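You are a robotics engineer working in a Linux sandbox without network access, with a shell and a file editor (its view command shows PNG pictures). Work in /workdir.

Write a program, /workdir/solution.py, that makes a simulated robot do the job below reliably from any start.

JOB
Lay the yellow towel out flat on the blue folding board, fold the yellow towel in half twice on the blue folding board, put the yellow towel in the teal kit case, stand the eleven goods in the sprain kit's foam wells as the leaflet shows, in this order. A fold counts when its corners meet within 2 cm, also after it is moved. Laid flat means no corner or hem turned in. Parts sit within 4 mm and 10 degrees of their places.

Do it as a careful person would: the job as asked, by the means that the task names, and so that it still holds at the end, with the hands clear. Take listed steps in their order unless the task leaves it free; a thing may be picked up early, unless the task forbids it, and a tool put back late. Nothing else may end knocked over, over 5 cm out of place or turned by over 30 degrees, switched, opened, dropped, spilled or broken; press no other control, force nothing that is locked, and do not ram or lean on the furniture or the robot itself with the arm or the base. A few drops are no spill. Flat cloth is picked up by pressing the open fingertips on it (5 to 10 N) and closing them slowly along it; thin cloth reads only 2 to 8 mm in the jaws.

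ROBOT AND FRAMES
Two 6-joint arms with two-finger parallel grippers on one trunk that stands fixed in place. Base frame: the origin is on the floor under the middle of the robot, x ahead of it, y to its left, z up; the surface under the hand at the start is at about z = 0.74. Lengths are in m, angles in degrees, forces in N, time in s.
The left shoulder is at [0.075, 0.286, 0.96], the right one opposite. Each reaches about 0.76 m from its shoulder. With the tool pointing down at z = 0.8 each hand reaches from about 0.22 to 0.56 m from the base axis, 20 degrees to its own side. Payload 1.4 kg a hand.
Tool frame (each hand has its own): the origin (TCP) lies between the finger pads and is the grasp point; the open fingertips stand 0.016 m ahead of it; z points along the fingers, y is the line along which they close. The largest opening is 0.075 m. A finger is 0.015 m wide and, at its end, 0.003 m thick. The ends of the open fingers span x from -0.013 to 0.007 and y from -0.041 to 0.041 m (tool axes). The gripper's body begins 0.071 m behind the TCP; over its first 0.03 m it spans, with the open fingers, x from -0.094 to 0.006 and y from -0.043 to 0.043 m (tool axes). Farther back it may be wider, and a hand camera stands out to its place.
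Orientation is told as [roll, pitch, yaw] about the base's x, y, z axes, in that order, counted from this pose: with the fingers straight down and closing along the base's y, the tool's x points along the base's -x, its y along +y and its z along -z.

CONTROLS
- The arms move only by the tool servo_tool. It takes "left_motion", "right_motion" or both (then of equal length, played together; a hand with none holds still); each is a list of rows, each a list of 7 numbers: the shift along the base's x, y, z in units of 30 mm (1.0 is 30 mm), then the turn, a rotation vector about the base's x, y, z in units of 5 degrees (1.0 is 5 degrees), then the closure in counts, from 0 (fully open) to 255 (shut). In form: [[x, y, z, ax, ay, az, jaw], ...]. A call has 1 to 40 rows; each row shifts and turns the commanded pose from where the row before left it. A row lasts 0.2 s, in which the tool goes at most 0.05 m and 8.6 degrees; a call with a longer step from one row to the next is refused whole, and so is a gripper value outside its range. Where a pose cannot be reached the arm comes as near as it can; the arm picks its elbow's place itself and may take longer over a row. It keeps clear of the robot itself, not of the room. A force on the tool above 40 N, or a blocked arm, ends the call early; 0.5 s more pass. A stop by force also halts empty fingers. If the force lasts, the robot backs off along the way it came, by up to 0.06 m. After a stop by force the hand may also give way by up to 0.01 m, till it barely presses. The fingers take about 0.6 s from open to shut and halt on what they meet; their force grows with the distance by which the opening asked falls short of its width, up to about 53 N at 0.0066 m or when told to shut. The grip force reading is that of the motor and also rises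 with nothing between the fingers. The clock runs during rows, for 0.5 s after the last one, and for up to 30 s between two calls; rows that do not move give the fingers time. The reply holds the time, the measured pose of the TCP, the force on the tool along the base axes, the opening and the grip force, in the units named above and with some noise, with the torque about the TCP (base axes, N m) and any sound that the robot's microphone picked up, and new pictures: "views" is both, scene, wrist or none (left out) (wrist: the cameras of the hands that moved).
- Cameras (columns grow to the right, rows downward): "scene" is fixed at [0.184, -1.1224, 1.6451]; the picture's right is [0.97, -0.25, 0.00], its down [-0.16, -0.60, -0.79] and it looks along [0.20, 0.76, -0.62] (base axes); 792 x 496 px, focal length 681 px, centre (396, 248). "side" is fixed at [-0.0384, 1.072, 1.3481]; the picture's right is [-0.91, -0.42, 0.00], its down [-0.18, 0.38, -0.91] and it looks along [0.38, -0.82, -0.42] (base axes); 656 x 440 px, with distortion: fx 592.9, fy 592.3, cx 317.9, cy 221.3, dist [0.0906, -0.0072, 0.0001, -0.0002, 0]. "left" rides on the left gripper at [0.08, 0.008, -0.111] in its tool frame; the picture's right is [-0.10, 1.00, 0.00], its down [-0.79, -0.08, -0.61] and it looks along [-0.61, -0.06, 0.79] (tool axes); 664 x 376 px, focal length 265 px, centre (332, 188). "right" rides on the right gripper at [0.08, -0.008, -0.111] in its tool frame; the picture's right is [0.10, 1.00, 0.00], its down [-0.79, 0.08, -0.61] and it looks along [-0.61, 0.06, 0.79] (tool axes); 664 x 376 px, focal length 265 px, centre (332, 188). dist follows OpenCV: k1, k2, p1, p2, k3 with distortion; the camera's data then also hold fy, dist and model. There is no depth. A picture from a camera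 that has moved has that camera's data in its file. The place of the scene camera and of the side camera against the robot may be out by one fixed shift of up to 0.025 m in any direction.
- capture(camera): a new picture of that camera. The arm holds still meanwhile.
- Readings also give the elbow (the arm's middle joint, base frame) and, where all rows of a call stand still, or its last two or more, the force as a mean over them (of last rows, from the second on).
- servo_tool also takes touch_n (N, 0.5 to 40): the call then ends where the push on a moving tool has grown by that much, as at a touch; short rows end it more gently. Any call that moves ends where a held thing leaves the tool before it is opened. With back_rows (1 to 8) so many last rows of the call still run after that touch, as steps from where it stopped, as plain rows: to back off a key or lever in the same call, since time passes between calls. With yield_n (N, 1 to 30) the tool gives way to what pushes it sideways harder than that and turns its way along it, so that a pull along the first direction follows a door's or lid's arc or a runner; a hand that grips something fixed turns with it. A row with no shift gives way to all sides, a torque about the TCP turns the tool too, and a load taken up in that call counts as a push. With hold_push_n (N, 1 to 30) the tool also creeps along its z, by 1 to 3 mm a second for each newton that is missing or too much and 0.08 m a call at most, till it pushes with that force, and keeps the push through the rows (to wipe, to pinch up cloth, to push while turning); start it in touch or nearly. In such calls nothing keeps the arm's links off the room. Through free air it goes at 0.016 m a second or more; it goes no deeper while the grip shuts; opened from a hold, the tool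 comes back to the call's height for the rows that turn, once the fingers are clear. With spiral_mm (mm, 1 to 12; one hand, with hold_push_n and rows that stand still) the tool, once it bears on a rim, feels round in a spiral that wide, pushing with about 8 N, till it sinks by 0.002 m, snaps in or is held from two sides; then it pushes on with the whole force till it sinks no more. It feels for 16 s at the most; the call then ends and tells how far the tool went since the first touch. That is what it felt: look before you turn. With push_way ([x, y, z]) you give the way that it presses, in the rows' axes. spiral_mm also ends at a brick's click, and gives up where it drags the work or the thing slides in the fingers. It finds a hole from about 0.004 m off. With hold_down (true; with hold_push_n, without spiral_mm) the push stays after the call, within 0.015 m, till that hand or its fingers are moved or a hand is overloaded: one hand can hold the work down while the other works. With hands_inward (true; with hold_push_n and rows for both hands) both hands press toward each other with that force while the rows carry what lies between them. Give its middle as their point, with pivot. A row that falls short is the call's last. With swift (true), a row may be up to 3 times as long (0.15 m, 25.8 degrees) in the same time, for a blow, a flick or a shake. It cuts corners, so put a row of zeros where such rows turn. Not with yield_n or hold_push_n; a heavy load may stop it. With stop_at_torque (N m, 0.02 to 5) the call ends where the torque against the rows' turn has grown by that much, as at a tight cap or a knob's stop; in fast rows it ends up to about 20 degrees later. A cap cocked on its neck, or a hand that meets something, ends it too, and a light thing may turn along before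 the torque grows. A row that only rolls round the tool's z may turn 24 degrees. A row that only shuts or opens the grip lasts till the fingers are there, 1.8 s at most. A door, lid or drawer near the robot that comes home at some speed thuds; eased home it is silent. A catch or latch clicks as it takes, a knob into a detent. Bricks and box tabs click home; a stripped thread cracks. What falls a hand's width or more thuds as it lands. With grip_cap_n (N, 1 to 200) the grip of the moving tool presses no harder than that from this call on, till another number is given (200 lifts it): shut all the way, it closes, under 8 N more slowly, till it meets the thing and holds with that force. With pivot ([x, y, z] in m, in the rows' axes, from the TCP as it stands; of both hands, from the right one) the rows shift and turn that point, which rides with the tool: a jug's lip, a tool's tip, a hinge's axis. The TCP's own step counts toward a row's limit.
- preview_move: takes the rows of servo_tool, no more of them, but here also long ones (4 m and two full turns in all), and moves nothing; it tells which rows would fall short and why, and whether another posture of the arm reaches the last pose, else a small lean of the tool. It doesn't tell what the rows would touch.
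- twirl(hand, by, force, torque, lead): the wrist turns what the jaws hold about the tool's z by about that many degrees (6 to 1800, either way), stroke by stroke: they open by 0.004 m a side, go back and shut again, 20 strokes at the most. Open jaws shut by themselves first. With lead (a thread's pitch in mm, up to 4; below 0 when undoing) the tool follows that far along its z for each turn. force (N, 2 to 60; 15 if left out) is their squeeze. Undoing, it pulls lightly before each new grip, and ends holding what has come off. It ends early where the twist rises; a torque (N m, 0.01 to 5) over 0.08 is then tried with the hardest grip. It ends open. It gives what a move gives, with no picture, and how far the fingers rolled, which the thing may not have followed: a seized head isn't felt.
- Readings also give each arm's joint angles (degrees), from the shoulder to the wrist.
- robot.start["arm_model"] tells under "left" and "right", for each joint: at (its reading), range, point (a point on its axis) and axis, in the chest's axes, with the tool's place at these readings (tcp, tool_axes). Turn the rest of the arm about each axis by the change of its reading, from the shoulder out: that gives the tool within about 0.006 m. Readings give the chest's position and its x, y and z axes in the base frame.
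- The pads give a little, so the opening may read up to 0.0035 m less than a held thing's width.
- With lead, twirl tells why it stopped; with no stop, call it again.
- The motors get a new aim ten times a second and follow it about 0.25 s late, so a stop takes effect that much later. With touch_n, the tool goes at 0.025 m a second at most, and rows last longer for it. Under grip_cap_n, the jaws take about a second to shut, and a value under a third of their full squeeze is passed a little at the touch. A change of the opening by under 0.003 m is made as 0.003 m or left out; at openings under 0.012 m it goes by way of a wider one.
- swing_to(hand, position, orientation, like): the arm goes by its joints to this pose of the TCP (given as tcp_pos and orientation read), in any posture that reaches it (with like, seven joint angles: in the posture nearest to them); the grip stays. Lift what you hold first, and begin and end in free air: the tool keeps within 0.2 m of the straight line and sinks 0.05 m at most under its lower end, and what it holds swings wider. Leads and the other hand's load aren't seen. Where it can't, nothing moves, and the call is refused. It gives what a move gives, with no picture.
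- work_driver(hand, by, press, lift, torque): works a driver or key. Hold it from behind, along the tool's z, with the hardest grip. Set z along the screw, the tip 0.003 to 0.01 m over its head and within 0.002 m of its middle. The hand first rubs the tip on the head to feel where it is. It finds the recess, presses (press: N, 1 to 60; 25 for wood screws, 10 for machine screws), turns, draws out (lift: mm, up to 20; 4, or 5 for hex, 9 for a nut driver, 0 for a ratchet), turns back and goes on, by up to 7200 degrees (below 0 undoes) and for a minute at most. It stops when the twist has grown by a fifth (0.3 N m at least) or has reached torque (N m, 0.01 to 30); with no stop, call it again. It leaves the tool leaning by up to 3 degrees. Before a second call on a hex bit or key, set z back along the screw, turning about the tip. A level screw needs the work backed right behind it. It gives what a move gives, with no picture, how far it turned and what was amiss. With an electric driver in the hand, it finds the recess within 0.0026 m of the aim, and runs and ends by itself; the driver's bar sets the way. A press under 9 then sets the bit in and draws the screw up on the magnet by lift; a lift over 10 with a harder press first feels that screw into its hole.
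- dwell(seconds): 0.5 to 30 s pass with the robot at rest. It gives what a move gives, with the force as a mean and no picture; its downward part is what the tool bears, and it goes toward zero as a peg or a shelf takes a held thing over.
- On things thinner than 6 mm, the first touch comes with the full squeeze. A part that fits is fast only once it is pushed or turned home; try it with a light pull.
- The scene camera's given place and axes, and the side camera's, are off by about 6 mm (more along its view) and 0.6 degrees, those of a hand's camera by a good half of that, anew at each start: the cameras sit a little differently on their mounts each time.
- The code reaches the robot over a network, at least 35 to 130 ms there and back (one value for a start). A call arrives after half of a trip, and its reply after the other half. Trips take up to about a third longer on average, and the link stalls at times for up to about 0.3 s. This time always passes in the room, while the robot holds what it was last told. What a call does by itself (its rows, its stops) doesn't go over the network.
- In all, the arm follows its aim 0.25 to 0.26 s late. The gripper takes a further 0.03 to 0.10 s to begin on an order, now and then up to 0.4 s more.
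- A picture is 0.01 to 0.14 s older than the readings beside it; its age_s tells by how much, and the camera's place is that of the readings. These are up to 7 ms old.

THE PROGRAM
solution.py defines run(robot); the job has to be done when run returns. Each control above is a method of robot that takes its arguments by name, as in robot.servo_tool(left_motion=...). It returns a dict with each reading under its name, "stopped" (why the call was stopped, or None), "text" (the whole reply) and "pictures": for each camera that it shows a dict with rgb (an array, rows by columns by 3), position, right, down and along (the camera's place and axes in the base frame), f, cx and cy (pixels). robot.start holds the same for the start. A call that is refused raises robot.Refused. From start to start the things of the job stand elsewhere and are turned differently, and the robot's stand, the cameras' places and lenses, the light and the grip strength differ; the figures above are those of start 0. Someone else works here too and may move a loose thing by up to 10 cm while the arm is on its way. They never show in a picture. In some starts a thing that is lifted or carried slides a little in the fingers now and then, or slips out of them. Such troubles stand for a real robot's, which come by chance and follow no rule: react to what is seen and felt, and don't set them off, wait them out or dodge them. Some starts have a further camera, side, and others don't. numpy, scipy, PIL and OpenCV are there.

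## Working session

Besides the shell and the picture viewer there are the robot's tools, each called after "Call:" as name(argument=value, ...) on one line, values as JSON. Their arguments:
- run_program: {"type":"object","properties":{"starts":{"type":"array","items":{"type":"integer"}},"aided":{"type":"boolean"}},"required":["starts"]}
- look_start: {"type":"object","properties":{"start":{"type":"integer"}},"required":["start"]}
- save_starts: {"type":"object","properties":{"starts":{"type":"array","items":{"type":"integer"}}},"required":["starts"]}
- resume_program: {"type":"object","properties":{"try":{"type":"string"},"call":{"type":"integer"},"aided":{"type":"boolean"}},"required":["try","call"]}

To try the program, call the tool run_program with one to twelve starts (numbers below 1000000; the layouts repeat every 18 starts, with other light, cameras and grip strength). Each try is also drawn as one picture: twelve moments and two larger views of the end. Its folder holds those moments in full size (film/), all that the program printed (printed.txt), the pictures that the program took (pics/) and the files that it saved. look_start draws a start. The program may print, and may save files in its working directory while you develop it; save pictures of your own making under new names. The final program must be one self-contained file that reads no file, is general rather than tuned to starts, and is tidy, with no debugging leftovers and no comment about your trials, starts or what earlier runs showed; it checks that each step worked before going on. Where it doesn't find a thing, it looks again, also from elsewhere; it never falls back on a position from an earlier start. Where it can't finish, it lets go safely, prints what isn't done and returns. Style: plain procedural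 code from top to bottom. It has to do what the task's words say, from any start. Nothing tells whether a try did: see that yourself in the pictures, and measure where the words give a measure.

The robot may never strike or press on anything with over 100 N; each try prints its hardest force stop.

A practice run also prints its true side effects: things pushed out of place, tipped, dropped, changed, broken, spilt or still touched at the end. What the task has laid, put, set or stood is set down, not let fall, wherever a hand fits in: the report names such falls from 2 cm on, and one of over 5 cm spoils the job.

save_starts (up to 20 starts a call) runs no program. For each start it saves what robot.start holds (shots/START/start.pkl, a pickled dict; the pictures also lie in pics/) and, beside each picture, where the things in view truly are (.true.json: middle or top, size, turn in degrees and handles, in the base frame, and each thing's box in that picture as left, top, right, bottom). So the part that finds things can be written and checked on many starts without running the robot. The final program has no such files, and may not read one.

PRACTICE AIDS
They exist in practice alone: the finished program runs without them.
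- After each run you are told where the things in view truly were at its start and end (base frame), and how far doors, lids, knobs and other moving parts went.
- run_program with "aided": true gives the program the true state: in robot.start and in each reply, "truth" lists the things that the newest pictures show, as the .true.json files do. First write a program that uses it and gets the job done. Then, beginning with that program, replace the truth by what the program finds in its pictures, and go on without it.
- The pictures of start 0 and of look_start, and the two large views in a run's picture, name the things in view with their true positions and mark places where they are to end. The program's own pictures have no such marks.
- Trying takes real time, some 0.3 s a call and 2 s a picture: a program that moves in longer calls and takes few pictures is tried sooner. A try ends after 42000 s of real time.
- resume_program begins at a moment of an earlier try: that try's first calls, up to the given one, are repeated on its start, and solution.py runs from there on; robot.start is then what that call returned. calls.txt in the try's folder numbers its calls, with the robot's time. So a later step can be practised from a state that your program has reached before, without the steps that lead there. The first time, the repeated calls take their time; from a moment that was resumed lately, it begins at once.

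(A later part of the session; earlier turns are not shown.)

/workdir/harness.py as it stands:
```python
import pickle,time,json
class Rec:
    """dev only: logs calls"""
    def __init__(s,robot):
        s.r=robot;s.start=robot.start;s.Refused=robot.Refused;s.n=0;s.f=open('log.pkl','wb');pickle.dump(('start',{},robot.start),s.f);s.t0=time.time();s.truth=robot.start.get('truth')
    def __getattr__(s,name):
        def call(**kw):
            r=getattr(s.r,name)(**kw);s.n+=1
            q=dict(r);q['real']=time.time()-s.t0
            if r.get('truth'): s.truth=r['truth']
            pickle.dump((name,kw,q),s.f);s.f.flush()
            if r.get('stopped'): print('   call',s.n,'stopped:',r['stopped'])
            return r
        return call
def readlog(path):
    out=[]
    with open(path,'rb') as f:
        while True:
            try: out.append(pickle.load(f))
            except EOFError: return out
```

```bash
cd /workdir; cat src/e_towel.py
```

```text
# ------------------------------------------------------------------------------------ handling the towel

BESIDE, PINCHED, TOWEL_TIME = 0.017, 0.031, 4500

# How to pick the towel up as it lies: toward which end, how far within it, how widely, and at an edge or from above.
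PICKS = {
    "heap": ((0, 0), 0.028, 0.037, 0),
    "bundle": ((0, -0.4), 0.012, 0.037, 1),
    "folded": ((0.3, 0.3), 0.04, 0.03, 0),
}


def cloth_grip(hand, point, inward, width, depth, layers, turns=(-10, 10), heading=None, other=None):
    """How to pinch the cloth at some depth within a point; the outer finger dips beside an edge of so many layers."""
    dip = np.arcsin((0.001 + 0.0025 * layers) / width) if layers else 0.0
    turns, sides, tilts = combinations(np.linspace(*turns, 9) * DEG, [1, -1], np.arange(-40, 60, 2.5) * DEG)
    headings = inward + turns + sides * np.pi / 2
    axes = rot_z(headings) @ rot_x(-sides * dip) @ attitude(0, tilts)
    middles = at_height(point + depth * direction(inward + turns), BOARD_Z + 0.003 * max(layers, 1))
    cost = 2 * turns ** 2 + (tilts - 8 * DEG) ** 2 + (0 if heading is None else 0.2 * wrap(headings - heading) ** 2)
    pose, cost = easiest(hand, middles, axes, cost, width, S.q[OTHER[hand]] if other is None else other)
    inner = np.sign(pose[1][:2, 1] @ direction(inward))
    return SimpleNamespace(pose=pose, cost=cost, width=width, layers=layers, pin=FINGERTIPS + [0, inner * width / 2, 0],
                           inward=at_height(inner * pose[1][:2, 1], 0.0))


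def corner_grips(choices):
    """How to pinch corners, each chosen with one of its two hems and a heading for the hand."""
    grips = {}
    for hand in sorted(choices, reverse=True):
        corner, hem, heading = choices[hand]
        other = OTHER[hand]
        if other in choices:
            posture = joints_for(other, grips[other].pose if grips else rest_pose(other))
        else:
            posture = S.q[other]
        inward = heading_of(corner.hems[hem]) + (np.pi / 2, -np.pi / 2)[hem]
        grips[hand] = cloth_grip(hand, corner.point + BESIDE * corner.hems[hem], inward, 0.039, 0.0125, 1,
                                 ((-45, 10), (-10, 45))[hem], heading, posture)
        grips[hand].corner = corner.point
    return grips


def cost_of(grips):
    return sum(grip.cost for grip in grips.values())


def holds_cloth(hand):
    return 0.001 < opening(hand) < 0.04


def hover(grips):
    for hand in sorted(grips):
        if not np.isfinite(cost_of(grips)) or not travel(hand, shifted(grips[hand].pose, 0.075 * UP), grips[hand].width):
            raise Missed("the cloth is out of reach")


def press_and_close(grips):
    """Press the open fingertips on the cloth and close them slowly; notes in each grip where it took hold.

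    At an edge the hand moves inward as it closes, so that the inner finger pins the cloth where it lies.
    """
    glide({hand: [shifted(grip.pose, 0.035 * UP), shifted(grip.pose, 0.001 * UP)] for hand, grip in grips.items()},
          [0.025, 0.015], {hand: grip.width for hand, grip in grips.items()}, free=False)
    if "out of reach" in S.reply["text"]:
        raise Missed("the cloth is out of reach")
    bear_down(grips, 6)
    paths, widths, pushes = {}, {}, {}
    for hand, grip in grips.items():
        grip.spot = (tool_pose(hand)[0] + tool_pose(hand)[1] @ grip.pin)[:2]
        widths[hand] = np.linspace(opening(hand), 0, int(grip.width / 0.0048))
        slides = (opening(hand) - np.maximum(widths[hand] - 0.003, 0.0035 * grip.layers)) / 2 * (grip.layers > 0)
        paths[hand] = S.q[hand] + np.outer(slides, turns_for(hand, grip.inward))
        pushes[hand] = 1.5 * grip.inward - 6 * UP
    if not follow(paths, widths, pushes=pushes, hold_push_n=7, push_way=[0, 0, -1]):
        work_jaws({hand: np.zeros(2) for hand in grips}, free=False)
    for hand, grip in grips.items():
        grip.shut, grip.tip, grip.heading = tool_pose(hand), tip_of(hand), heading_now(hand)


def pinch(grips):
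    """Take hold of the cloth and lift it a little; a hand that closes on nothing tries again farther in."""
    if not np.isfinite(cost_of(grips)):
        raise Missed("the cloth is out of reach")
    empty = grips
    for _ in range(3):
        press_and_close(empty)
        empty = {hand: grip for hand, grip in empty.items() if not holds_cloth(hand)}
        for grip in empty.values():
            grip.pose = shifted(grip.pose, 0.007 * grip.inward)
        if not empty:
            break
    else:
        raise Missed("the fingers closed on nothing")
    lifts = {}
    for hand, grip in grips.items():
        slack = 0.004 * unit(tip_of(OTHER[hand]) - tip_of(hand)) * (S.jaw[OTHER[hand]] == 0)
        lifts[hand] = [shifted(grip.shut, slack + at_height(0.6 * (grip.spot - grip.tip[:2]), 0.035))]
    carry_cloth(lifts, 0.015)


def carry_cloth(plans, stride):
    """Move the hands through their poses, making sure that they keep hold of the cloth."""
    done = pursue(paths_through(plans, stride))
    if not all(holds_cloth(hand) for hand in plans):
        raise Missed("the towel slipped")
    if not done:
        raise Missed("the arm was stopped")


def pinch_corners(choices):
    """Pinch corners after a close look at them; gives the grips."""
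    hover(corner_grips(choices))
    seen = {hand: corner_in(look(hand), choice[0]) for hand, choice in choices.items()}
    if any(seen[hand] is None and choices[hand][0].clean for hand in choices):
        raise Missed("the corner is not where it was")
    for hand, (corner, *_) in choices.items():
        if seen[hand]:
            corner.point, corner.hems = seen[hand].point, (seen[hand] if seen[hand].clean else corner).hems
    grips = corner_grips(choices)
    pinch(grips)
    return grips


def lead(ways, stride=0.03):
    """Lead the fingertips of one hand or both, with the cloth, through stops; gives their last poses."""
    plans = {}
    for hand, stops in ways.items():
        plans[hand], costs = zip(*[pose_for_tip(hand, *stop) for stop in stops])
        if not np.isfinite(costs).all():
            raise Missed("the towel's way is out of reach")
    carry_cloth(plans, stride)
    return {hand: poses[-1] for hand, poses in plans.items()}


def let_go(hands, sweep=(0, 0)):
    """Open the fingers and draw them off the cloth, sweeping its hem outward."""
    away = at_height(sweep, 0.0)
    steps = np.array([(0, 0, 0.008), (0.05, 0.001, 0.016), (0.12, 0.002, 0.024), (0.2, 0.004, 0.032),
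                      (0.3, 0.006, 0.04), (0.5, 0.006, 0.04), (0.75, 0.007, 0.04), (0.95, 0.012, 0.04),
                      (1, 0.028, 0.04), (0.9, 0.05, 0.04), (0.7, 0.075, 0.04), (0.6, 0.09, 0.04)])
    paths = {hand: [joints_for(hand, shifted(tool_pose(hand), share * away + (z + slant * width / 2) * UP))
                    for share, z, width in steps]
             for hand in hands for slant in [max(abs(np.sin(roll_now(hand))) - 0.1, 0)]}
    pursue(paths, {hand: np.clip(opening(hand), 0.004, 0.03) + steps[:, 2] for hand in hands})


def give_up_grips():
    """Set down on the board whatever the hands still hold of the towel."""
    tips = {hand: tip_of(hand) for hand in HANDS if S.jaw[hand] == 0 and holds_cloth(hand)}
    if not tips:
        return
    middle, plans = np.mean(list(tips.values()), 0), {}
    room = BOARD_HALF - (0.1 if middle[2] > BOARD_Z + 0.06 else 0.02)
    shift = np.clip(middle[:2], S.x[BOARD][:2] - room, S.x[BOARD][:2] + room) - middle[:2]
    for hand, tip in tips.items():
        stops = [pose_for_tip(hand, at_height(tip[:2] + shift, z), heading_now(hand)) for z in (tip[2], BOARD_Z + 0.025)]
        plans[hand] = [pose if np.isfinite(cost) else tool_pose(hand) for pose, cost in stops]
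    glide(plans, 0.025)
    let_go(tips)


def lay_out(ends, headings, way, length, drag, low=0.022, tilt=10 * DEG):
    """Let the cloth hang from the hands, then draw it along `way` over the board till they are at their ends."""
    ways = {}
    for hand, end in ends.items():
        stops = [(length + drag - 0.04, length + 0.03), (length + drag, length + 0.03),
                 (length + drag - 0.025, length), (0.045, low + 0.025), (0, low)]
        ways[hand] = [(at_height(end - back * direction(way), BOARD_Z + z), headings[hand], 0,
                       tilt if hand == "right" else 10 * DEG) for back, z in stops]
        first = 0.75 * tip_of(hand) + 0.25 * ways[hand][0][0]
        ways[hand].insert(0, (at_height(first, BOARD_Z + 0.55 * length), heading_now(hand)))
    return lead(ways, [0.03, 0.035, 0.015, 0.015, 0.025, 0.02])


# --------------------------------------------------------------------------------- laying the towel flat

def on_board(points, margin):
    return outside_box(to_frame(S.x[BOARD], points), BOARD_HALF).max() < margin


def near_right(depth):
    """Where the near right corner of a towel of this depth lies best for both arms."""
    near, right = S.x[BOARD][:2] - BOARD_HALF
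    return np.array([np.clip(0.266, near + 0.018, near + 2 * BOARD_HALF[0] - depth - 0.011),
                     np.clip(0.14, right + 0.02, right + 0.04)])


def lay_sheet(span, hem, headings):
    """Lay the towel, held beside the ends of a hem this long, from the near side of the board to the far side."""
    depth = TOWEL_SIDES[int(hem < TOWEL_SIDES.mean() - 0.004)]
    end = near_right(depth) + [depth - PINCHED, (TOWEL_SIDES.sum() - depth - span) / 2 + 0.01]
    settle(lay_out({"right": end, "left": end + [0, span - 0.006]}, headings, 0, depth - PINCHED, 0.04), 0.004)
    let_go(HANDS, (0.03, 0))


def pick_up(shape):
    """Pinch the towel with the left hand: a little way along a hem from a corner, or at the very end of a bundle."""
    middle, (toward, inset, width, layers) = shape.outline.mean(0), PICKS[S.lies]
    away, turn = shape.outline - middle, 30 if layers else 80
    scores = norm(away) + 0.02 * unit(away) @ direction(2.4 * S.picks) + away @ toward
    start = outermost(shape, scores)
    spots = [point + inset * unit(middle - point) for point in [start.point, *shape.outline[np.argsort(-scores)[::10]]]]
    if S.lies == "folded" or S.lies == "heap" and start.clean:
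        spots[:0] = [start.point + 0.07 * start.hems[i] + (inset - 0.004) * start.hems[1 - i]
                     for i in np.roll((0, 1), S.picks)]
    S.lies, S.picks = "heap", S.picks + 1
    for spot in spots + [middle]:
        local = to_frame(S.x[CASE], spot)
        if outside_box(local, CASE_HALF) > 0.035 or outside_box(local - BAY_MIDDLE, BAY_HALF) < -0.035:
            grips = {"left": cloth_grip("left", spot, heading_of(middle - spot), width, 0, layers, (-turn, turn), 0)}
            if np.isfinite(cost_of(grips)):
                hover(grips)
                seen = towel_shape(shape.views + [look("left")])
                if seen is None or seen.spread < 0.75 * shape.spread:
                    raise Missed("the towel has been moved")
                return pinch(grips)
    raise Missed("the towel is out of reach")


def draw_tail():
    """Draw the towel out over the board with the left hand so that a corner trails; gives a choice for pinching that."""
    line, length, height = near_right(0.2) + [0.085, 0.035], 0.335, 0.385
    for _ in range(2):
        park("right")
        lay_out({"left": line + [0, length]}, {"left": 0}, np.pi / 2, height, 0.06)
        held = tip_of("left")[:2]
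        shape = survey_towel("right", patch(line + [0, 0.04], 0.1), wanted=lambda points: points[:, 1] < line[1] + 0.14)
        tail = outermost(shape, norm(shape.outline - held))
        length = norm(tail.point - held) - 0.015
        height = length + 0.035
        if length < 0.235:
            S.lies = "bundle"
            raise Missed("the towel hangs too short")
        choice = min(({"right": (tail, hem, None)} for hem in (0, 1)), key=lambda each: cost_of(corner_grips(each)))
        if cost_of(corner_grips(choice)) < 3:
            break
    return choice


def unfurl(shape):
    """Get from a heap to two neighbouring corners: the one that trails, and the one that hangs lowest beside it."""
    pick_up(shape)
    span = norm(pinch_corners(draw_tail())["right"].spot - tip_of("left")[:2])
    end = near_right(0.2) + [0.02, 0.025]
    lay_out({"right": end, "left": end + [0, span - 0.004]}, {"right": 30 * DEG, "left": 0}, np.pi, 0.22, 0.05,
            0.016, 35 * DEG)
    let_go(["left"])
    shape = survey_towel("left", patch(end + [0.17, span / 2], 0.12), wanted=lambda points: points[:, 0] > end[0] + 0.1)
    apex = outermost(shape, shape.outline[:, 0])
    grip = pinch_corners({"left": (apex, 1, heading_of(apex.hems[1]) + np.pi)})["left"]
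    span = np.clip(norm(grip.spot - tip_of("right")[:2]), *TOWEL_SIDES - 0.05)
    lay_sheet(span, span + 0.035, {"right": 10 * DEG, "left": 90 * DEG})


def hems_of(shape):
    """The pairs of corners with a hem between them, and their flaws; of a well spread towel also the rough sides."""
    corners = [corner for corner in corners_of(shape) if corner.clean]
    hems = [(a, b, 0) for a, b in zip(corners, corners[1:] + corners[:1])
            if TOWEL_SIDES[0] - 0.035 < norm(a.point - b.point) < TOWEL_SIDES[1] + 0.012 and bulge(shape, a, b) < 0.025]
    for i in range(4 * int(shape.spread > 0.7)):
        ends = [four_corners(shape)[j] for j in (i - 1, i)]
        side, flaws = ends[1].point - ends[0].point, bulge(shape, *ends) / 0.02 + sum(not end.clean for end in ends)
        for end, along, hem in zip(ends, (unit(side), -unit(side)), (0, 1)):
            if not end.clean:
                end.point = end.point + along * np.clip(0.6 * (norm(side) - 0.23), 0, 0.035)
                end.hems[hem] = along
        if 0.19 < norm(side) < TOWEL_SIDES[1] + 0.02 and flaws < 4:
            hems.append((*ends, 2 + flaws))
    return hems


def best_hem(shape):
    """The hem that the hands can best take, as a choice of corner for each hand."""
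    best, choice = np.inf, None
    for a, b, flaws in hems_of(shape):
        for pair in ({"left": (a, 0), "right": (b, 1)}, {"left": (b, 1), "right": (a, 0)}):
            way = heading_of(pair["left"][0].point - pair["right"][0].point)
            if abs(wrap(way - np.pi / 2)) < 105 * DEG:
                pair = {hand: (*pair[hand], way) for hand in HANDS}
                cost = cost_of(corner_grips(pair)) + wrap(way - np.pi / 2) ** 2 + flaws
                if cost < best:
                    best, choice = cost, pair
    return choice


def spread_out(shape):
    """Bring the towel nearer to lying flat: lay it anew by one of its hems if one shows, else unfurl it."""
    choice = best_hem(shape) if shape.spread > 0.6 and S.relaid < (8 if shape.spread > 0.93 else 3) else None
    S.relaid = S.relaid + 1 if choice else 0
    if choice:
        left, right = map(pinch_corners(choice).get, HANDS)
        lay_sheet(norm(left.spot - right.spot), norm(left.corner - right.corner), dict.fromkeys(HANDS, np.pi / 2))
    else:
        unfurl(shape)
    return patch(near_right(0.285) + 0.14, 0.15)


def near_corners(corners):
    way = heading_of(corners[3].point - corners[0].point)
    return {"right": (corners[0], 1, way), "left": (corners[3], 0, way)}


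def ready_to_fold(shape):
    """Whether the towel lies flat, on the board, and where the hands can fold it."""
    corners = four_corners(shape)
    points = np.array([corner.point for corner in corners])
    far_end = at_height(points[1] + [-PINCHED, BESIDE], BOARD_Z + 0.014)
    return (lies_flat(shape) and on_board(points, 0.007) and abs(heading_of(points[1] - points[0])) < 20 * DEG
            and cost_of(corner_grips(near_corners(corners))) < 3 and pose_for_tip("right", far_end, np.pi / 2)[1] < 2)


# ------------------------------------------------------------------------------------- folding the towel

def bow(grips, goals, layers, offsets, shares, heights):
    """Lead pinched corners along part of the bow over to their goals; gives the hands' last poses."""
    way = heading_of(sum(goals[hand].point - grip.corner for hand, grip in grips.items()))
    starts = {hand: grip.spot for hand, grip in grips.items()}
    ends = {hand: from_frame(np.r_[goals[hand].point, way],
                             to_frame(np.r_[grip.corner, way], grip.spot) * [-1, 1] + offsets[hand])
            for hand, grip in grips.items()}
    if len(grips) == 2:
        excess = max(norm(ends["left"] - ends["right"]) - norm(starts["left"] - starts["right"]) + 0.003, 0)
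        for hand in HANDS:
            starts[hand] = starts[hand] - SIDE[hand] * 0.004 * direction(way + np.pi / 2)
            ends[hand] = ends[hand] - SIDE[hand] * excess / 2 * direction(way + np.pi / 2)
    high = np.mean([norm(ends[hand] - starts[hand]) for hand in grips]) / 2 + 0.007 * layers - 0.009
    ways = {}
    for hand, grip in grips.items():
        turn = np.clip(2 * wrap(way - np.pi / 2 - grip.heading, np.pi), -0.4, 0.4)
        ways[hand] = [(at_height(starts[hand] + share * (ends[hand] - starts[hand]),
                                 BOARD_Z + max(height * high, 0.016 + 0.009 * layers)), grip.heading + share * turn)
                      for share, height in zip(shares, heights)]
    return lead(ways, 0.02)


def follow_goals(goals, way, layers, sideways):
    """Move goals to where the hands' cameras see those corners now: along the way, and some of them sideways too."""
    for hand, goal in goals.items():
        frame = np.r_[goal.point, way]
        shift = to_frame(frame, (corner_in(look(hand), goal, layers, 0.035) or goal).point) * [1, hand in sideways]
        goal.point = from_frame(frame, shift * (0.75 if norm(shift) < 0.008 else 1))


def flip(grips, goals, layers, offsets):
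    """Carry the pinched corners over and lay them on their goals, each with an offset onward and to the left."""
    way = heading_of(sum(goals[hand].point - grip.corner for hand, grip in grips.items()))
    bow(grips, goals, layers, offsets, (0.15, 0.32, 0.52), (0.55, 0.85, 1))
    follow_goals(goals, way, layers, ["left"])
    poses = bow(grips, goals, layers, offsets, (0.7, 0.87, 0.96, 1), (0.88, 0.58, 0.36, 0))
    if layers > 1:
        follow_goals(goals, way, layers, [])
        poses = bow(grips, goals, layers, offsets, [1], [0])
    settle(poses, 0.002)
    carry_cloth({hand: [shifted(pose, -0.011 * UP)] for hand, pose in poses.items()}, 0.006)
    let_go(grips, (0.035 * layers - 0.005) * direction(way))


def first_fold(shape):
    """Fold the near hem onto the far one, with a hand beside each corner."""
    corners = four_corners(shape)
    sides = sides_of(corners)
    S.size = TOWEL_SIDES if sides[0] + sides[2] < sides[1] + sides[3] else TOWEL_SIDES[::-1]
    flip(pinch_corners(near_corners(corners)), {"right": corners[1], "left": corners[2]}, 1,
         {"right": (-0.0175, 0.014), "left": (0.0015, 0.013)})
    S.covered = {1: corners[1].point - [0.007, 0.004], 2: corners[2].point + [0.004, -0.001]}
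    return patch(shape.outline.mean(0) + [0.07, 0], (0.08, 0.16))


def pinch_right_side(shape, beside, layers, width):
    """Pinch all layers on the right side, some way from the far corner; gives the towel's shape and the grip."""
    for close_look in (True, False):
        far = np.r_[outer_corner(shape, 1).point, long_way(shape)]
        local = to_frame(far, shape.outline)
        edge = from_frame(far, (local[np.abs(local[:, 1] - beside) < 0.012, 0].min(initial=0.02), beside))
        grip = cloth_grip("left", edge, far[2], width, width / 2 - 0.001 - 0.001 * layers, layers)
        if close_look:
            hover({"left": grip})
            before, shape = shape, towel_shape(shape.views + [look("left")], layers)
            if shape is None or shape.spread < 0.8 * before.spread:
                raise Missed("the towel has been moved")
    grip.corner = far[:2]
    pinch({"left": grip})
    if opening("left") < 0.0058:
        carry_cloth({"left": [shifted(grip.shut, at_height(grip.spot - grip.tip[:2], 0.008))]}, 0.015)
        let_go(["left"], -0.06 * grip.inward)
        raise Missed("the fingers did not take all layers")
    return shape, grip


def second_fold(shape):
    """Fold the strip's right end onto its left end."""
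    shape, grip = pinch_right_side(shape, 0.052, 2, 0.052)
    goal = outer_corner(shape, 2)
    flip({"left": grip}, {"left": goal}, 2, {"left": (-0.0055, -0.0055)})
    S.covered = {2: from_frame(np.r_[goal.point, goal.axis], (-0.002, -0.009))}
    return patch(shape.outline.mean(0) + [0, 0.07], 0.085)


def put_in_case(shape):
    """Take the folded towel by the middle of its crease and draw it over the rim into the case's bay."""
    find_case("right")
    park("right")
    shape, grip = pinch_right_side(shape, S.size[0] / 4, 4, 0.058)
    lying = np.r_[shape.outline.mean(0), long_way(shape) - np.pi / 2]
    spot = to_frame(lying, grip.spot) - [0, 0.012]
    for stops in ([(0.2, 0.045)], [(0.13, 0.06), (0.07, 0.055), (0.02, 0.04), (0, 0.028)]):
        look("scene")
        bay = np.r_[from_frame(S.x[CASE], BAY_MIDDLE), S.x[CASE][2]]
        lead({"left": [(at_height(from_frame(bay, spot + [0, back]), BOARD_Z + z), grip.heading + bay[2] - lying[2])
                       for back, z in stops]}, 0.017)
    let_go(["left"], -0.015 * direction(bay[2] + np.pi / 2))
    return patch(bay[:2], 0.1)


def time_spent():
    """What share of the time allowed for the towel has gone by."""
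    return (S.reply["clock"] - S.begun) / TOWEL_TIME


def has_reached(stage, shape):
    """Whether the towel lies flat (0), folded once (1), folded twice (2), or so folded in the case (3)."""
    if stage < 1:
        return stage < 0 or ready_to_fold(shape)
    layers, corners, gap = ((2, (2, 1), 0.019), (4, [2], 0.018), (4, [2], 0.016))[stage - 1]
    in_bay = outside_box(to_frame(S.x[CASE], shape.outline) - BAY_MIDDLE, BAY_HALF).max() < 0.003
    return (folded_as(shape, S.size / [2, layers / 2], 0.022) and not rumpled(shape, layers)
            and (in_bay if stage == 3 else on_board(shape.outline, 0.015))
            and all(corner_gap(shape, index, layers) < gap + 0.003 * time_spent() for index in corners))


def pack_towel():
    """Look at the towel and take the next step with it, starting over where a step has gone wrong."""
    S.picks, S.relaid, S.lies, S.covered, S.begun = 1, 0, "heap", {}, S.reply["clock"]
    stages, layers, points = [-1], 1, patch(near_right(0.285) + 0.14, 0.15)
    while time_spent() < 1:
        park("right")
        shape = survey_towel("left", points, layers)
        hoped = [stages[-1] + 1] + [stages[-1]] * (len(set(stages[-3:])) > 1) + [-1]
        stage = next(each for each in hoped if has_reached(each, shape))
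        if stage == 3:
            return
        if stage < 0 and layers > 1:
            S.lies = "folded"
        stages.append(stage)
        S.covered = {}
        try:
            points = (spread_out, first_fold, second_fold, put_in_case)[stage + 1](shape)
            layers = (1, 2, 4, 4)[stage + 1]
        except Missed:
            give_up_grips()
            points, layers = patch(shape.outline.mean(0), 0.14), (1, 1, 2, 4)[stage + 1]
    raise Stuck("the towel does not come to lie neatly")
```

```bash
cd /workdir; cat dev_stub.py; echo ------; cat lib.py; echo ------; cat towdev.py; echo ------; cat devlib.py
```

```text
import sys,os;sys.path.insert(0,'/workdir')
for f in ('lib','devlib','towdev','gooddev'): exec(open('/workdir/%s.py'%f).read())
job=run
def run(robot):
    try: job(Rec(robot));P('\nDONE')
    except Exception: P(traceback.format_exc()[-500:])
------
import glob
SRC=''.join(open(f).read() for f in sorted(glob.glob('/workdir/src/[a-y]_*.py')))
open('/workdir/tmp/all.py','w').write(SRC)
exec(compile(SRC,'/workdir/tmp/all.py','exec'))
import os,sys
if '/runs/' not in os.getcwd() and os.path.exists('/workdir/tmp/a.png'): os.remove('/workdir/tmp/a.png')
------
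# dev wrappers for the towel: log every survey / pinch / miss with the truth. Logging never raises.
import re,contextlib
LIMIT=[125*60]
@contextlib.contextmanager
def safe():
    try: yield
    except Exception: P('DEVERR',traceback.format_exc()[-300:].replace('\n',' '))
def slim(v): return dict(camera=v.camera,rgb=v.rgb.astype(np.uint8),pose=v.pose,f=v.f,centre=v.centre,hidden=v.hidden>0,located=getattr(v,'located',0),gain=(cv2.GaussianBlur(v.rgb,(0,0),.7)[100,300]+2)/v.shade[100,300])
def xygap():
    C=corners_true();D=norm((C[:,None]-C)[...,:2])*1000;return np.sort(D[np.triu_indices(4,1)]).round().astype(int)
def CT(): return ((corners_true()-[0,0,.746])*1000).round().astype(int).tolist()
def wrapper(name):
    def deco(f):
        old=globals()[name];globals()[name]=lambda *a,**k:f(old,*a,**k)
    return deco
DEV=SimpleNamespace(stage=-1,n=0,flip=None,mid=[])
@wrapper('survey_towel')
def _(old,hand,points,layers=1,wanted=None):
    if wanted is None and layers==1 and time.time()-S.robot.t0>LIMIT[0]: raise Stuck('dev time')
    shape=old(hand,points,layers,wanted)
    with safe():
        T=true_towel();NOTE[0]+=1;tag=('tail' if hand=='right' else 'apex') if wanted else 'bay' if layers==4 and shape.outline[:,1].mean()<S.x[BOARD][1]-.2 else 'L%d'%layers
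        r=cv2.minAreaRect(shape.outline.astype(np.float32))
        P('\n[%s m%d c%d t%d r%d sp%.2f/%s v%s]'%(tag,NOTE[0],S.robot.n,S.reply['clock'],(time.time()-S.robot.t0)/60,shape.spread,T['lies_open'],''.join(str(int(v.located)) for v in shape.views)),*((xygap()[[1,5]],CT(),np.round(r[1],3)) if layers>1 else ()))
        cv2.imwrite('m%02d.png'%NOTE[0],map_image(shape,[c.point for c in corners_of(shape) if c.clean],T,'%d.%d %s %s'%(start_no(),NOTE[0],tag,T['lies_open']))[...,::-1])
        if wanted is None:
            extra=[]
            if False:
                for i in (2,1)[:1+(layers==2)]:
                    c=four_corners(shape)[i].point
                    with safe(): extra.append(slim(look_at('left',at_height(patch(c,.04),BOARD_Z+.015),BOARD_Z+.085,[])))
            pickle.dump(dict(views=[slim(v) for v in shape.views],extra=extra,T=T,x=S.x,layers=layers,size=getattr(S,'size',None)),open('s%02d.pkl'%NOTE[0],'wb'));snapshot('snap%03d.pkl'%S.robot.n) if layers>1 or shape.spread>.94 else 0
    return shape
@wrapper('press_and_close')
def _(old,grips):
    old(grips)
    with safe(): P('close',*['%s %.1f t%d s%d,%d z%d'%(h[0],opening(h)*1000,np.arccos(-g.pose[1][2,2])/DEG,*to_frame(np.r_[g.spot,heading_of(g.inward)],g.tip)*1000,(g.tip[2]-BOARD_Z)*1000) for h,g in grips.items()])
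@wrapper('pinch')
def _(old,grips):
    with safe(): P('before',CT())
    old(grips)
    with safe(): S.robot.capture(camera='scene');P('after',CT());P('held',*['%s %.1f d%s'%(h[0],opening(h)*1000,np.sort((norm(corners_true()-tip_of(h))*1000).round().astype(int))[:2]) for h in grips])
@wrapper('give_up_grips')
def _(old):
    DEV.flip=None
    with safe():
        if sys.exc_info()[1]: P('MISSED',sys.exc_info()[1],(S.reply['stopped'] or '')[:70],re.findall(r'out of reach[^\n]*',S.reply['text'])[:1],[opening(h) for h in HANDS])
    old()
@wrapper('flip')
def _(old,grips,goals,layers,offset):
    with safe(): P('flip',layers,[(h[0],(g.corner*1000).round(),((g.spot-g.corner)*1000).round(),(goals[h].point*1000).round()) for h,g in grips.items()])
    DEV.flip=goals;DEV.mid=[];old(grips,goals,layers,offset)
@wrapper('let_go')
def _(old,hands,sweep=(0,0)):
    if DEV.flip:
        with safe(): S.robot.capture(camera='scene')
        with safe(): P('end',[(h[0],(tip_of(h)*1000).round(),(DEV.flip[h].point*1000).round()) for h in hands if h in DEV.flip],CT())
        P('mid',DEV.mid);DEV.flip=None
    old(hands,sweep)
@wrapper('corner_in')
def _(old,view,corner,layers=1,within=.03):
    r=old(view,corner,layers,within)
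    with safe():
        if DEV.flip: DEV.mid.append((view.camera[0],r and (r.point*1000).round().tolist(),CT()))
    return r
@wrapper('top_corner')
def _(old,view,corner,layers):
    r=old(view,corner,layers)
    with safe():
        DEV.n+=1;pickle.dump(dict(view=slim(view),T=true_towel(),x=S.x,point=corner.point,axis=corner.axis,layers=layers,top=r),open('h%02d.pkl'%DEV.n,'wb'))
        C=corners_true();C=C[np.argsort(norm(C[:,:2]-corner.point))[:layers]];C=to_frame(np.r_[corner.point,corner.axis],C[np.argsort(C[:,2])])
        P('top h%d'%DEV.n,None if r is None else (r*1000).round(),'true %d'%(norm(C[:,None]-C).max()*1000),(C*1000).round().astype(int).tolist())
    return r
@wrapper('corner_gap')
def _(old,shape,index,layers):
    r=old(shape,index,layers);P('gap %.1f'%(r*1000));return r
@wrapper('has_reached')
def _(old,stage,shape):
    r=old(stage,shape)
    with safe():
        if stage>0: P('stage',stage,bool(r))
    if stage==3 and r and DEV.__dict__.get('force',0)>0: DEV.force-=1;P('FORCED');return False
    return r
@wrapper('look')
def _(old,camera):
    DEV.view=old(camera);return DEV.view
------
import sys,os,pickle,traceback
from harness import *
np.set_printoptions(precision=3,suppress=True,linewidth=220)
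F=open('dev.txt','w') if '/runs/' in os.getcwd() else sys.stdout
def P(*a): print(*a,file=F,flush=True)
def start_no(): return int(os.getcwd().split('start')[-1].split('_')[0])
def true_towel():
    T=[t for t in (S.robot.truth or []) if 'towel' in t['name']]
    return T[0] if T else None
def map_image(shape,marks=(),T=None,title=''):
    g=level_grid(from_frame(S.x[CASE],BAY_MIDDLE) if 'bay' in title else S.x[BOARD],.23,.0015)[::-1,::-1];im=np.zeros(g.shape[:2]+(3,),np.float32)
    for v in shape.views[::-1]:
        uv=project(v,at_height(g,BOARD_Z+.002));m=in_sight(v,uv);im[m]=sample(v.rgb,uv)[m]
    im=np.ascontiguousarray(im.astype(np.uint8));px=lambda p:tuple(np.round((g[0,0]-np.asarray(p)[:2])[::-1]/.0015).astype(int).tolist())
    for p,c in zip(shape.outline[::2],shape.clear[::2]): cv2.circle(im,px(p),0,(0,255,0) if c else (255,0,255))
    for p in marks: cv2.drawMarker(im,px(p),(255,255,255),0,9)
    if T:
        for k,p in enumerate(T['own_corners']): cv2.circle(im,px(p),4,(255,0,0));cv2.putText(im,'%d:%d'%(k,p[2]*1000-746),tuple(np.array(px(p))+5),0,.35,(255,255,255))
    cv2.putText(im,title,(3,12),0,.42,(255,80,80));return im
NOTE=[0]
def note(tag,shape=None,marks=()):
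    T=true_towel();NOTE[0]+=1
    P(tag,'call',S.robot.n,'t',S.reply['clock'],'real %d'%(time.time()-S.robot.t0),'open',[opening(h) for h in HANDS],'spread %.2f views %s clear %.2f'%(shape.spread,[int(v.located) for v in shape.views],shape.clear.mean()) if shape else '',T and (T['lies_open'],T['own_corners']))
    if shape is not None: cv2.imwrite('m%02d.png'%NOTE[0],map_image(shape,marks,T,'%d %s %s'%(start_no(),tag,T and T['lies_open']))[...,::-1])
def snapshot(path=None):
    d={k:v for k,v in S.__dict__.items() if k!='robot'};d['_truth']=S.robot.truth;d['_n']=S.robot.n
    d['reply']={k:v for k,v in d['reply'].items() if k not in('pictures','arm_model')}
    pickle.dump(d,open(path or 'snap%03d.pkl'%S.robot.n,'wb'));P('snapshot',S.robot.n)
def restore(robot,path):
    S.__dict__.clear();d=pickle.load(open('/workdir/runs/'+path,'rb'));S.robot=robot;robot.truth=d.pop('_truth');robot.n=d.pop('_n');S.__dict__.update(d)
def run_no(): return int(os.path.basename(os.getcwd()).split('_')[0])
def shot(cam,tag):
    p=S.robot.capture(camera=cam)['pictures'][cam];NOTE[0]+=1;im=np.ascontiguousarray(p['rgb'][...,::-1])
    if cam in HANDS: im=im[68:,178:486]
    cv2.putText(im,'%d %s %s'%(run_no(),cam,tag),(3,12),0,.42,(80,80,255));cv2.imwrite('m%02d.png'%NOTE[0],im)
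def corners_true(): return np.array(true_towel()['own_corners'])
def report(tag,hands):
    S.robot.capture(camera='scene')
    P('  ',tag,[(h,np.sort((norm(corners_true()-tip_of(h))*1000).round())[:2],opening(h)) for h in hands])
def gaps(tag,shape):
    C=corners_true();D=norm(C[:,None]-C)*1000
    r=cv2.minAreaRect(shape.outline.astype(np.float32))
    P('GAPS',tag,np.sort(D[np.triu_indices(4,1)]).round(),'xy',np.sort(norm((C[:,None]-C)[...,:2])[np.triu_indices(4,1)]*1000).round()[[1,5]],((C-[0,0,.746])*1000).round().astype(int).tolist(),'rect',np.round(r[1],4),'sides',sides_of(four_corners(shape)))
def resume(robot,snap,n=None):
    restore(robot,snap);take_readings(robot.start)
    if n: robot.n=n
    for h in HANDS:
        S.aim[h]=forward(h,S.q[h]);S.doubt[h][:,0,0]+=(2*DEG)**2;S.jaw[h]=OPEN if opening(h)>.07 else opening(h) if opening(h)>.012 else 0
def wide(cam,tag):
    p=S.robot.capture(camera=cam)['pictures'][cam];NOTE[0]+=1;im=np.ascontiguousarray(p['rgb'][...,::-1])
    im=im[100:300,232:432] if cam in HANDS else im
    im=cv2.resize(im,(308,308),interpolation=cv2.INTER_CUBIC)
    cv2.putText(im,'%d %s %s'%(run_no(),cam,tag),(3,12),0,.42,(80,80,255));cv2.imwrite('m%02d.png'%NOTE[0],im)
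def watch(cam,point,half,tag):
    v=make_view(cam,S.robot.capture(camera=cam)['pictures'][cam]);NOTE[0]+=1
    uv=project(v,np.asarray(point,float));r=max(half*v.f/norm(point-v.pose[0]),12)
    im=cv2.resize(cv2.getRectSubPix(v.rgb,(int(2*r),int(2*r)),tuple(uv.tolist())),(308,308),interpolation=cv2.INTER_CUBIC).clip(0,255).astype(np.uint8)[...,::-1].copy()
    cv2.putText(im,'%d %s %s'%(run_no(),cam,tag),(3,12),0,.42,(80,80,255));cv2.imwrite('m%02d.png'%NOTE[0],im)
def full(cam,tag):
    p=S.robot.capture(camera=cam)['pictures'][cam];NOTE[0]+=1;im=cv2.resize(np.ascontiguousarray(p['rgb'][:300,150:514,::-1]),(308,308),interpolation=cv2.INTER_AREA)
    cv2.putText(im,'%d %s %s'%(run_no(),cam,tag),(3,12),0,.42,(80,80,255));cv2.imwrite('m%02d.png'%NOTE[0],im)
```

```bash
cd /workdir; cat tmp/u1.py; echo ------; cat tmp/q2.py; echo ------; cat tmp/judge043.py; echo -----; ls -t tmp | head -40; ls runs | tail -8; cat src/h_run.py
```

```text
import sys,re,glob,ast,numpy as np
rows=[]
for run in sys.argv[1:]:
  for d in sorted(glob.glob(f'/workdir/runs/{run}_start*'),key=lambda s:int(s.split('start')[-1])):
    last=None;l2=None;l4=None
    for l in open(d+'/dev.txt'):
        m=re.match(r'\[(L2|L4|bay|L1) m(\d+) .*?\] ?(?:\[[^\]]*\] (\[\[.*\]\]))?',l)
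        if not m: continue
        if m[1]=='L1': l2=l4=None;continue
        C=np.array(ast.literal_eval(m[3]),float)
        if m[1]=='L2':
            o=np.argsort(C[:,1]);R=o[:2][np.argsort(C[o[:2],2])];L=o[2:][np.argsort(C[o[2:],2])]
            w=C[L[0],:2]-C[R[0],:2];w/=np.linalg.norm(w);F=np.array([[w[1],-w[0]],w]).T
            l2=dict(s=d.split('start')[-1],m=m[2],idx=[L[0],L[1],R[1],R[0]],r=(C[R[1],:2]-C[R[0],:2])@F,l=(C[L[1],:2]-C[L[0],:2])@F,F=F,len=np.linalg.norm(C[L[0],:2]-C[R[0],:2]));rows.append(l2)
        elif l2 is not None:
            l2[m[1]]=(C[l2['idx'],:2]-C[l2['idx'][1],:2])@l2['F']
np.set_printoptions(precision=1,suppress=True,linewidth=200)
f=lambda a:' '.join('%4d'%round(x) for x in np.ravel(a))
for r in rows:
    if 'L4' in r: P=r['L4'];print('%4s %3s len %d R'%(r['s'],r['m'],r['len']),f(r['r']),'| L',f(r['l']),'|| L0',f(P[0]),' L2',f(P[2]),' L3',f(P[3]),' L3-L2',f(P[3]-P[2]),'gap %d'%np.linalg.norm(P[:,None]-P,axis=2).max())
    else: print('%4s %3s len %d R'%(r['s'],r['m'],r['len']),f(r['r']),'| L',f(r['l']))
A=np.array([np.r_[r['r'],r['l'],r['L4'][0],r['L4'][2],r['L4'][3],r['L4'][3]-r['L4'][2]] for r in rows if 'L4' in r])
print(np.median(A,0));print(1.48*np.median(abs(A-np.median(A,0)),0))
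import pickle;pickle.dump(rows,open('/workdir/tmp/u1.pkl','wb'))
------
import sys,re,glob,numpy as np
run=sys.argv[1]
f=lambda v:'(%s)'%','.join('%d'%x for x in np.round(v))
R=lambda a:np.array([[np.cos(a),-np.sin(a)],[np.sin(a),np.cos(a)]])
rows=[]
for d in sorted(glob.glob(f'/workdir/runs/{run}_start*'),key=lambda s:int(s.split('start')[-1])):
    L=[l.strip() for l in open(d+'/dev.txt') if not l.startswith('DEVERR')];s=d.split('start')[-1]
    get=lambda l:np.array(eval(re.search(r'\[\[.*\]\]',l)[0]),float)
    for i in [k for k,l in enumerate(L) if l.startswith('flip 2') and L[k+1].startswith('end')]:
        (h,c,sp,goal),=eval(L[i][7:].replace('array',''))
        j=max(k for k in range(i) if L[k].startswith('before'));B=get(L[j]);A=get([l for l in L[j:i] if l.startswith('after')][0])
        e,ct=L[i+1][4:].split(')] ');(_,tip,g2),=eval(e.replace('array','')+')]');E=np.array(eval(ct));tip=np.array(tip)
        mid=eval(L[i+2][4:]) if L[i+2].startswith('mid') else None
        nx=[x for x in L[i:] if x.startswith('[L')]
        if not nx or '[[' not in nx[0]: continue
        C=get(nx[0])
        o=np.argsort(B[:,1]);r=o[:2][np.argsort(-B[o[:2],1])];l=o[2:][np.argsort(B[o[2:],2])];l0,l1,l2,l3=l[0],l[1],r[0],r[1]
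        way=np.arctan2(*(np.array(g2)-c)[::-1]);W=R(way-np.pi/2)  # frame: x far, y onward
        loc=lambda v:np.asarray(v)[:2]@W
        spot=np.array(c)+sp
        pre=lambda k:loc(B[k,:2]-spot)*[1,-1]
        post=lambda k:loc(C[k,:2]-tip[:2])
        aim=loc(g2-tip[:2])-loc(-np.array(sp))*[1,-1]
        M=np.array(mid[0][2]) if mid else E
        env=lambda X:np.maximum(loc(X[l0]),loc(X[l1]))
        row=dict(est=loc(c)-[max(loc(B[l2])[0],loc(B[l3])[0]),loc(B[l3])[1]],d3=post(l3)-pre(l3),d2=post(l2)-pre(l2),tiperr=-aim,pinch=loc(A[l0]-B[l0]),up=loc(M[l0]-A[l0]),look=(loc(mid[0][1])-env(M)) if mid and mid[0][1] else np.zeros(2),down=loc(E[l0]-M[l0]),goalerr=loc(g2)-env(E),rel=loc(C[l0]-E[l0]))
        rows.append(np.concatenate(list(row.values())))
        print(f'{s:>2} way{np.degrees(way)-90:.0f} sp{f(loc(sp))}',*[k+f(v) for k,v in row.items()],'L3',f(loc(C[l3]-C[l0])),'L2',f(loc(C[l2]-C[l0])),[x for x in L[j:i] if x.startswith('close')][-1][8:])
rows=np.array(rows)
print(*[f'{k}{f(rows.mean(0)[2*i:2*i+2])}±{f(rows.std(0)[2*i:2*i+2])}' for i,k in enumerate(row)])
------
import numpy as np
W={'b':[(.135,.0795),(.135,.0265)],'c':[(.135,-.0265)],'j':[(.135,-.0787)],'r':[(.076,.0795),(.076,.0265)],'x':[(.076,-.0177)],'v':[(.0911,-.0568),(.0911,-.0878),(.0611,-.0568),(.0611,-.0878)]}
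R={
136:("458 76 753 455 84 747 464 65 763 460 80 759","453 7 -92","590 81 588 28 586 -25 584 -78 528 30 529 84 528 -14 541 -85 512 -53 543 -54 511 -84",-92),
137:("335 32 752 348 28 761 343 12 774 330 30 747","324 -33 -92","460 -12 460 42 458 -65 455 -118 402 43 400 -10 398 -52 383 -93 381 -123 413 -92 411 -123",88),
138:("423 -20 747 421 -7 752 421 -14 758 418 -18 769","415 -88 -95","556 -21 551 -74 547 -128 543 -180 498 -17 493 -70 488 -113 500 -153 468 -182 471 -151 497 -183",85),
139:("432 -29 758 432 -34 765 424 -28 747 417 -33 756","434 -100 -85","562 -9 567 -62 572 -114 575 -168 501 -14 506 -67 511 -110 530 -149 533 -181 502 -183 500 -152",95),
140:("472 27 764 466 22 753 464 16 747 462 17 766","458 -49 -100","604 7 595 -46 586 -99 576 -150 536 -36 545 16 529 -79 509 -116 504 -147 532 -150 539 -121",80),
141:("371 26 747 367 38 752 376 33 755 372 35 767","368 -37 -89","501 44 502 -8 504 -63 504 -113 444 -11 443 43 444 -53 460 -92 461 -123 430 -94 432 -125",-89),
142:("394 -13 755 399 -25 764 371 -20 747 379 -18 754","388 -91 -92","524 -15 522 -69 522 -121 521 -172 465 -15 464 -68 462 -110 476 -181 447 -182 476 -150 447 -151",-92),
143:("389 74 748 379 67 771 386 80 768 387 68 754","403 -4 -89","538 24 537 77 539 -30 540 -83 479 23 478 76 479 -20 496 -90 465 -61 466 -91 495 -60",90),
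144:("461 -100 773 451 -94 747 451 -89 754 457 -85 759","448 -154 -90","584 -74 582 -126 584 -181 582 -231 523 -126 522 -74 524 -170 509 -211 540 -241 509 -241 540 -210",-89),
145:("386 -43 767 382 -32 758 385 -34 753 386 -34 747","390 -111 -83","520 -69 514 -16 528 -123 534 -175 463 -77 456 -26 468 -121 458 -162 461 -192 487 -157 490 -188",97),
146:("444 82 767 444 83 752 443 78 747 445 70 770","437 9 -95","578 77 573 24 569 -29 566 -82 520 80 515 29 511 -15 492 -84 523 -55 520 -86 494 -53",85),
147:("311 103 747 319 90 767 314 103 766 309 105 755","319 25 -89","453 55 452 106 454 1 456 -53 392 105 394 51 395 9 383 -63 411 -30 382 -31 412 -61",-89)}
n=lambda s:np.array(s.split(),float)
for s,(c,k,g,y) in R.items():
    c3=n(c).reshape(4,3);c=c3[:,:2];k=n(k);g=n(g).reshape(11,2);a=np.radians(k[2]+90);L=(g-k[:2])@np.array([[np.cos(a),-np.sin(a)],[np.sin(a),np.cos(a)]])
    e=[np.linalg.norm(np.array(W[t])*1000-p,axis=1).min() for t,p in zip('bbcjrrxvvvv',L)]
    print(s,'corners xy %.1f'%np.linalg.norm(c[:,None]-c,axis=2).max(),'3d %.1f'%np.linalg.norm(c3[:,None]-c3,axis=2).max(),'worst good %.1f mm'%max(e),'box turn %d'%((y-k[2]+90)%180-90))
-----
all.py
w14.py
mc3.py
w13.py
mc2.py
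w12.py
w11.pkl
w11.py
w10.py
mc.py
w9.py
w8.pkl
w8.py
w7.py
w6.pkl
w6.py
w5.py
u1.pkl
w4.py
w3.py
w2_141.pkl
w2a.txt
w2_147.pkl
w2b.txt
w2_146.pkl
w2_140.pkl
w2_139.pkl
w2_138.pkl
w2_145.pkl
w2_144.pkl
w2_137.pkl
w2_143.pkl
w2_136.pkl
w2_142.pkl
w2.py
w1.py
judge043.py
judge042.py
src_042
u3.pkl
043_start141
043_start142
043_start143
043_start144
043_start145
043_start146
043_start147
snaps


# ----------------------------------------------------------------------------------------------- the job

def find_board_and_case():
    """Begin with the first pictures, or else with new ones for which the hands have moved aside."""
    try:
        begin_calibration(S.robot.start["pictures"])
    except Stuck:
        for hand in HANDS:
            travel(hand, rest_pose(hand), OPEN)
        take_readings(S.robot.dwell(seconds=1))
        begin_calibration({camera: S.robot.capture(camera=camera)["pictures"][camera] for camera in PART})


def clear_hands():
    """Set down whatever is still held, and take both hands out of the way."""
    if S.held:
        with suppress(Missed):
            set_down()
    else:
        give_up_grips()
    if S.goods:
        cross_over(rest_pose("right"), OPEN)
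    for hand in HANDS:
        park(hand)


def run(robot):
    set_up(robot)
    undone = ["folding the towel and putting it in the case", "standing the goods in their wells"]
    try:
        find_board_and_case()
        for step in (pack_towel, stand_goods):
            step()
            undone.pop(0)
    except (Stuck, robot.Refused) as trouble:
        print(f"Not done: {' and '.join(undone)} ({trouble}).")
    clear_hands()
```

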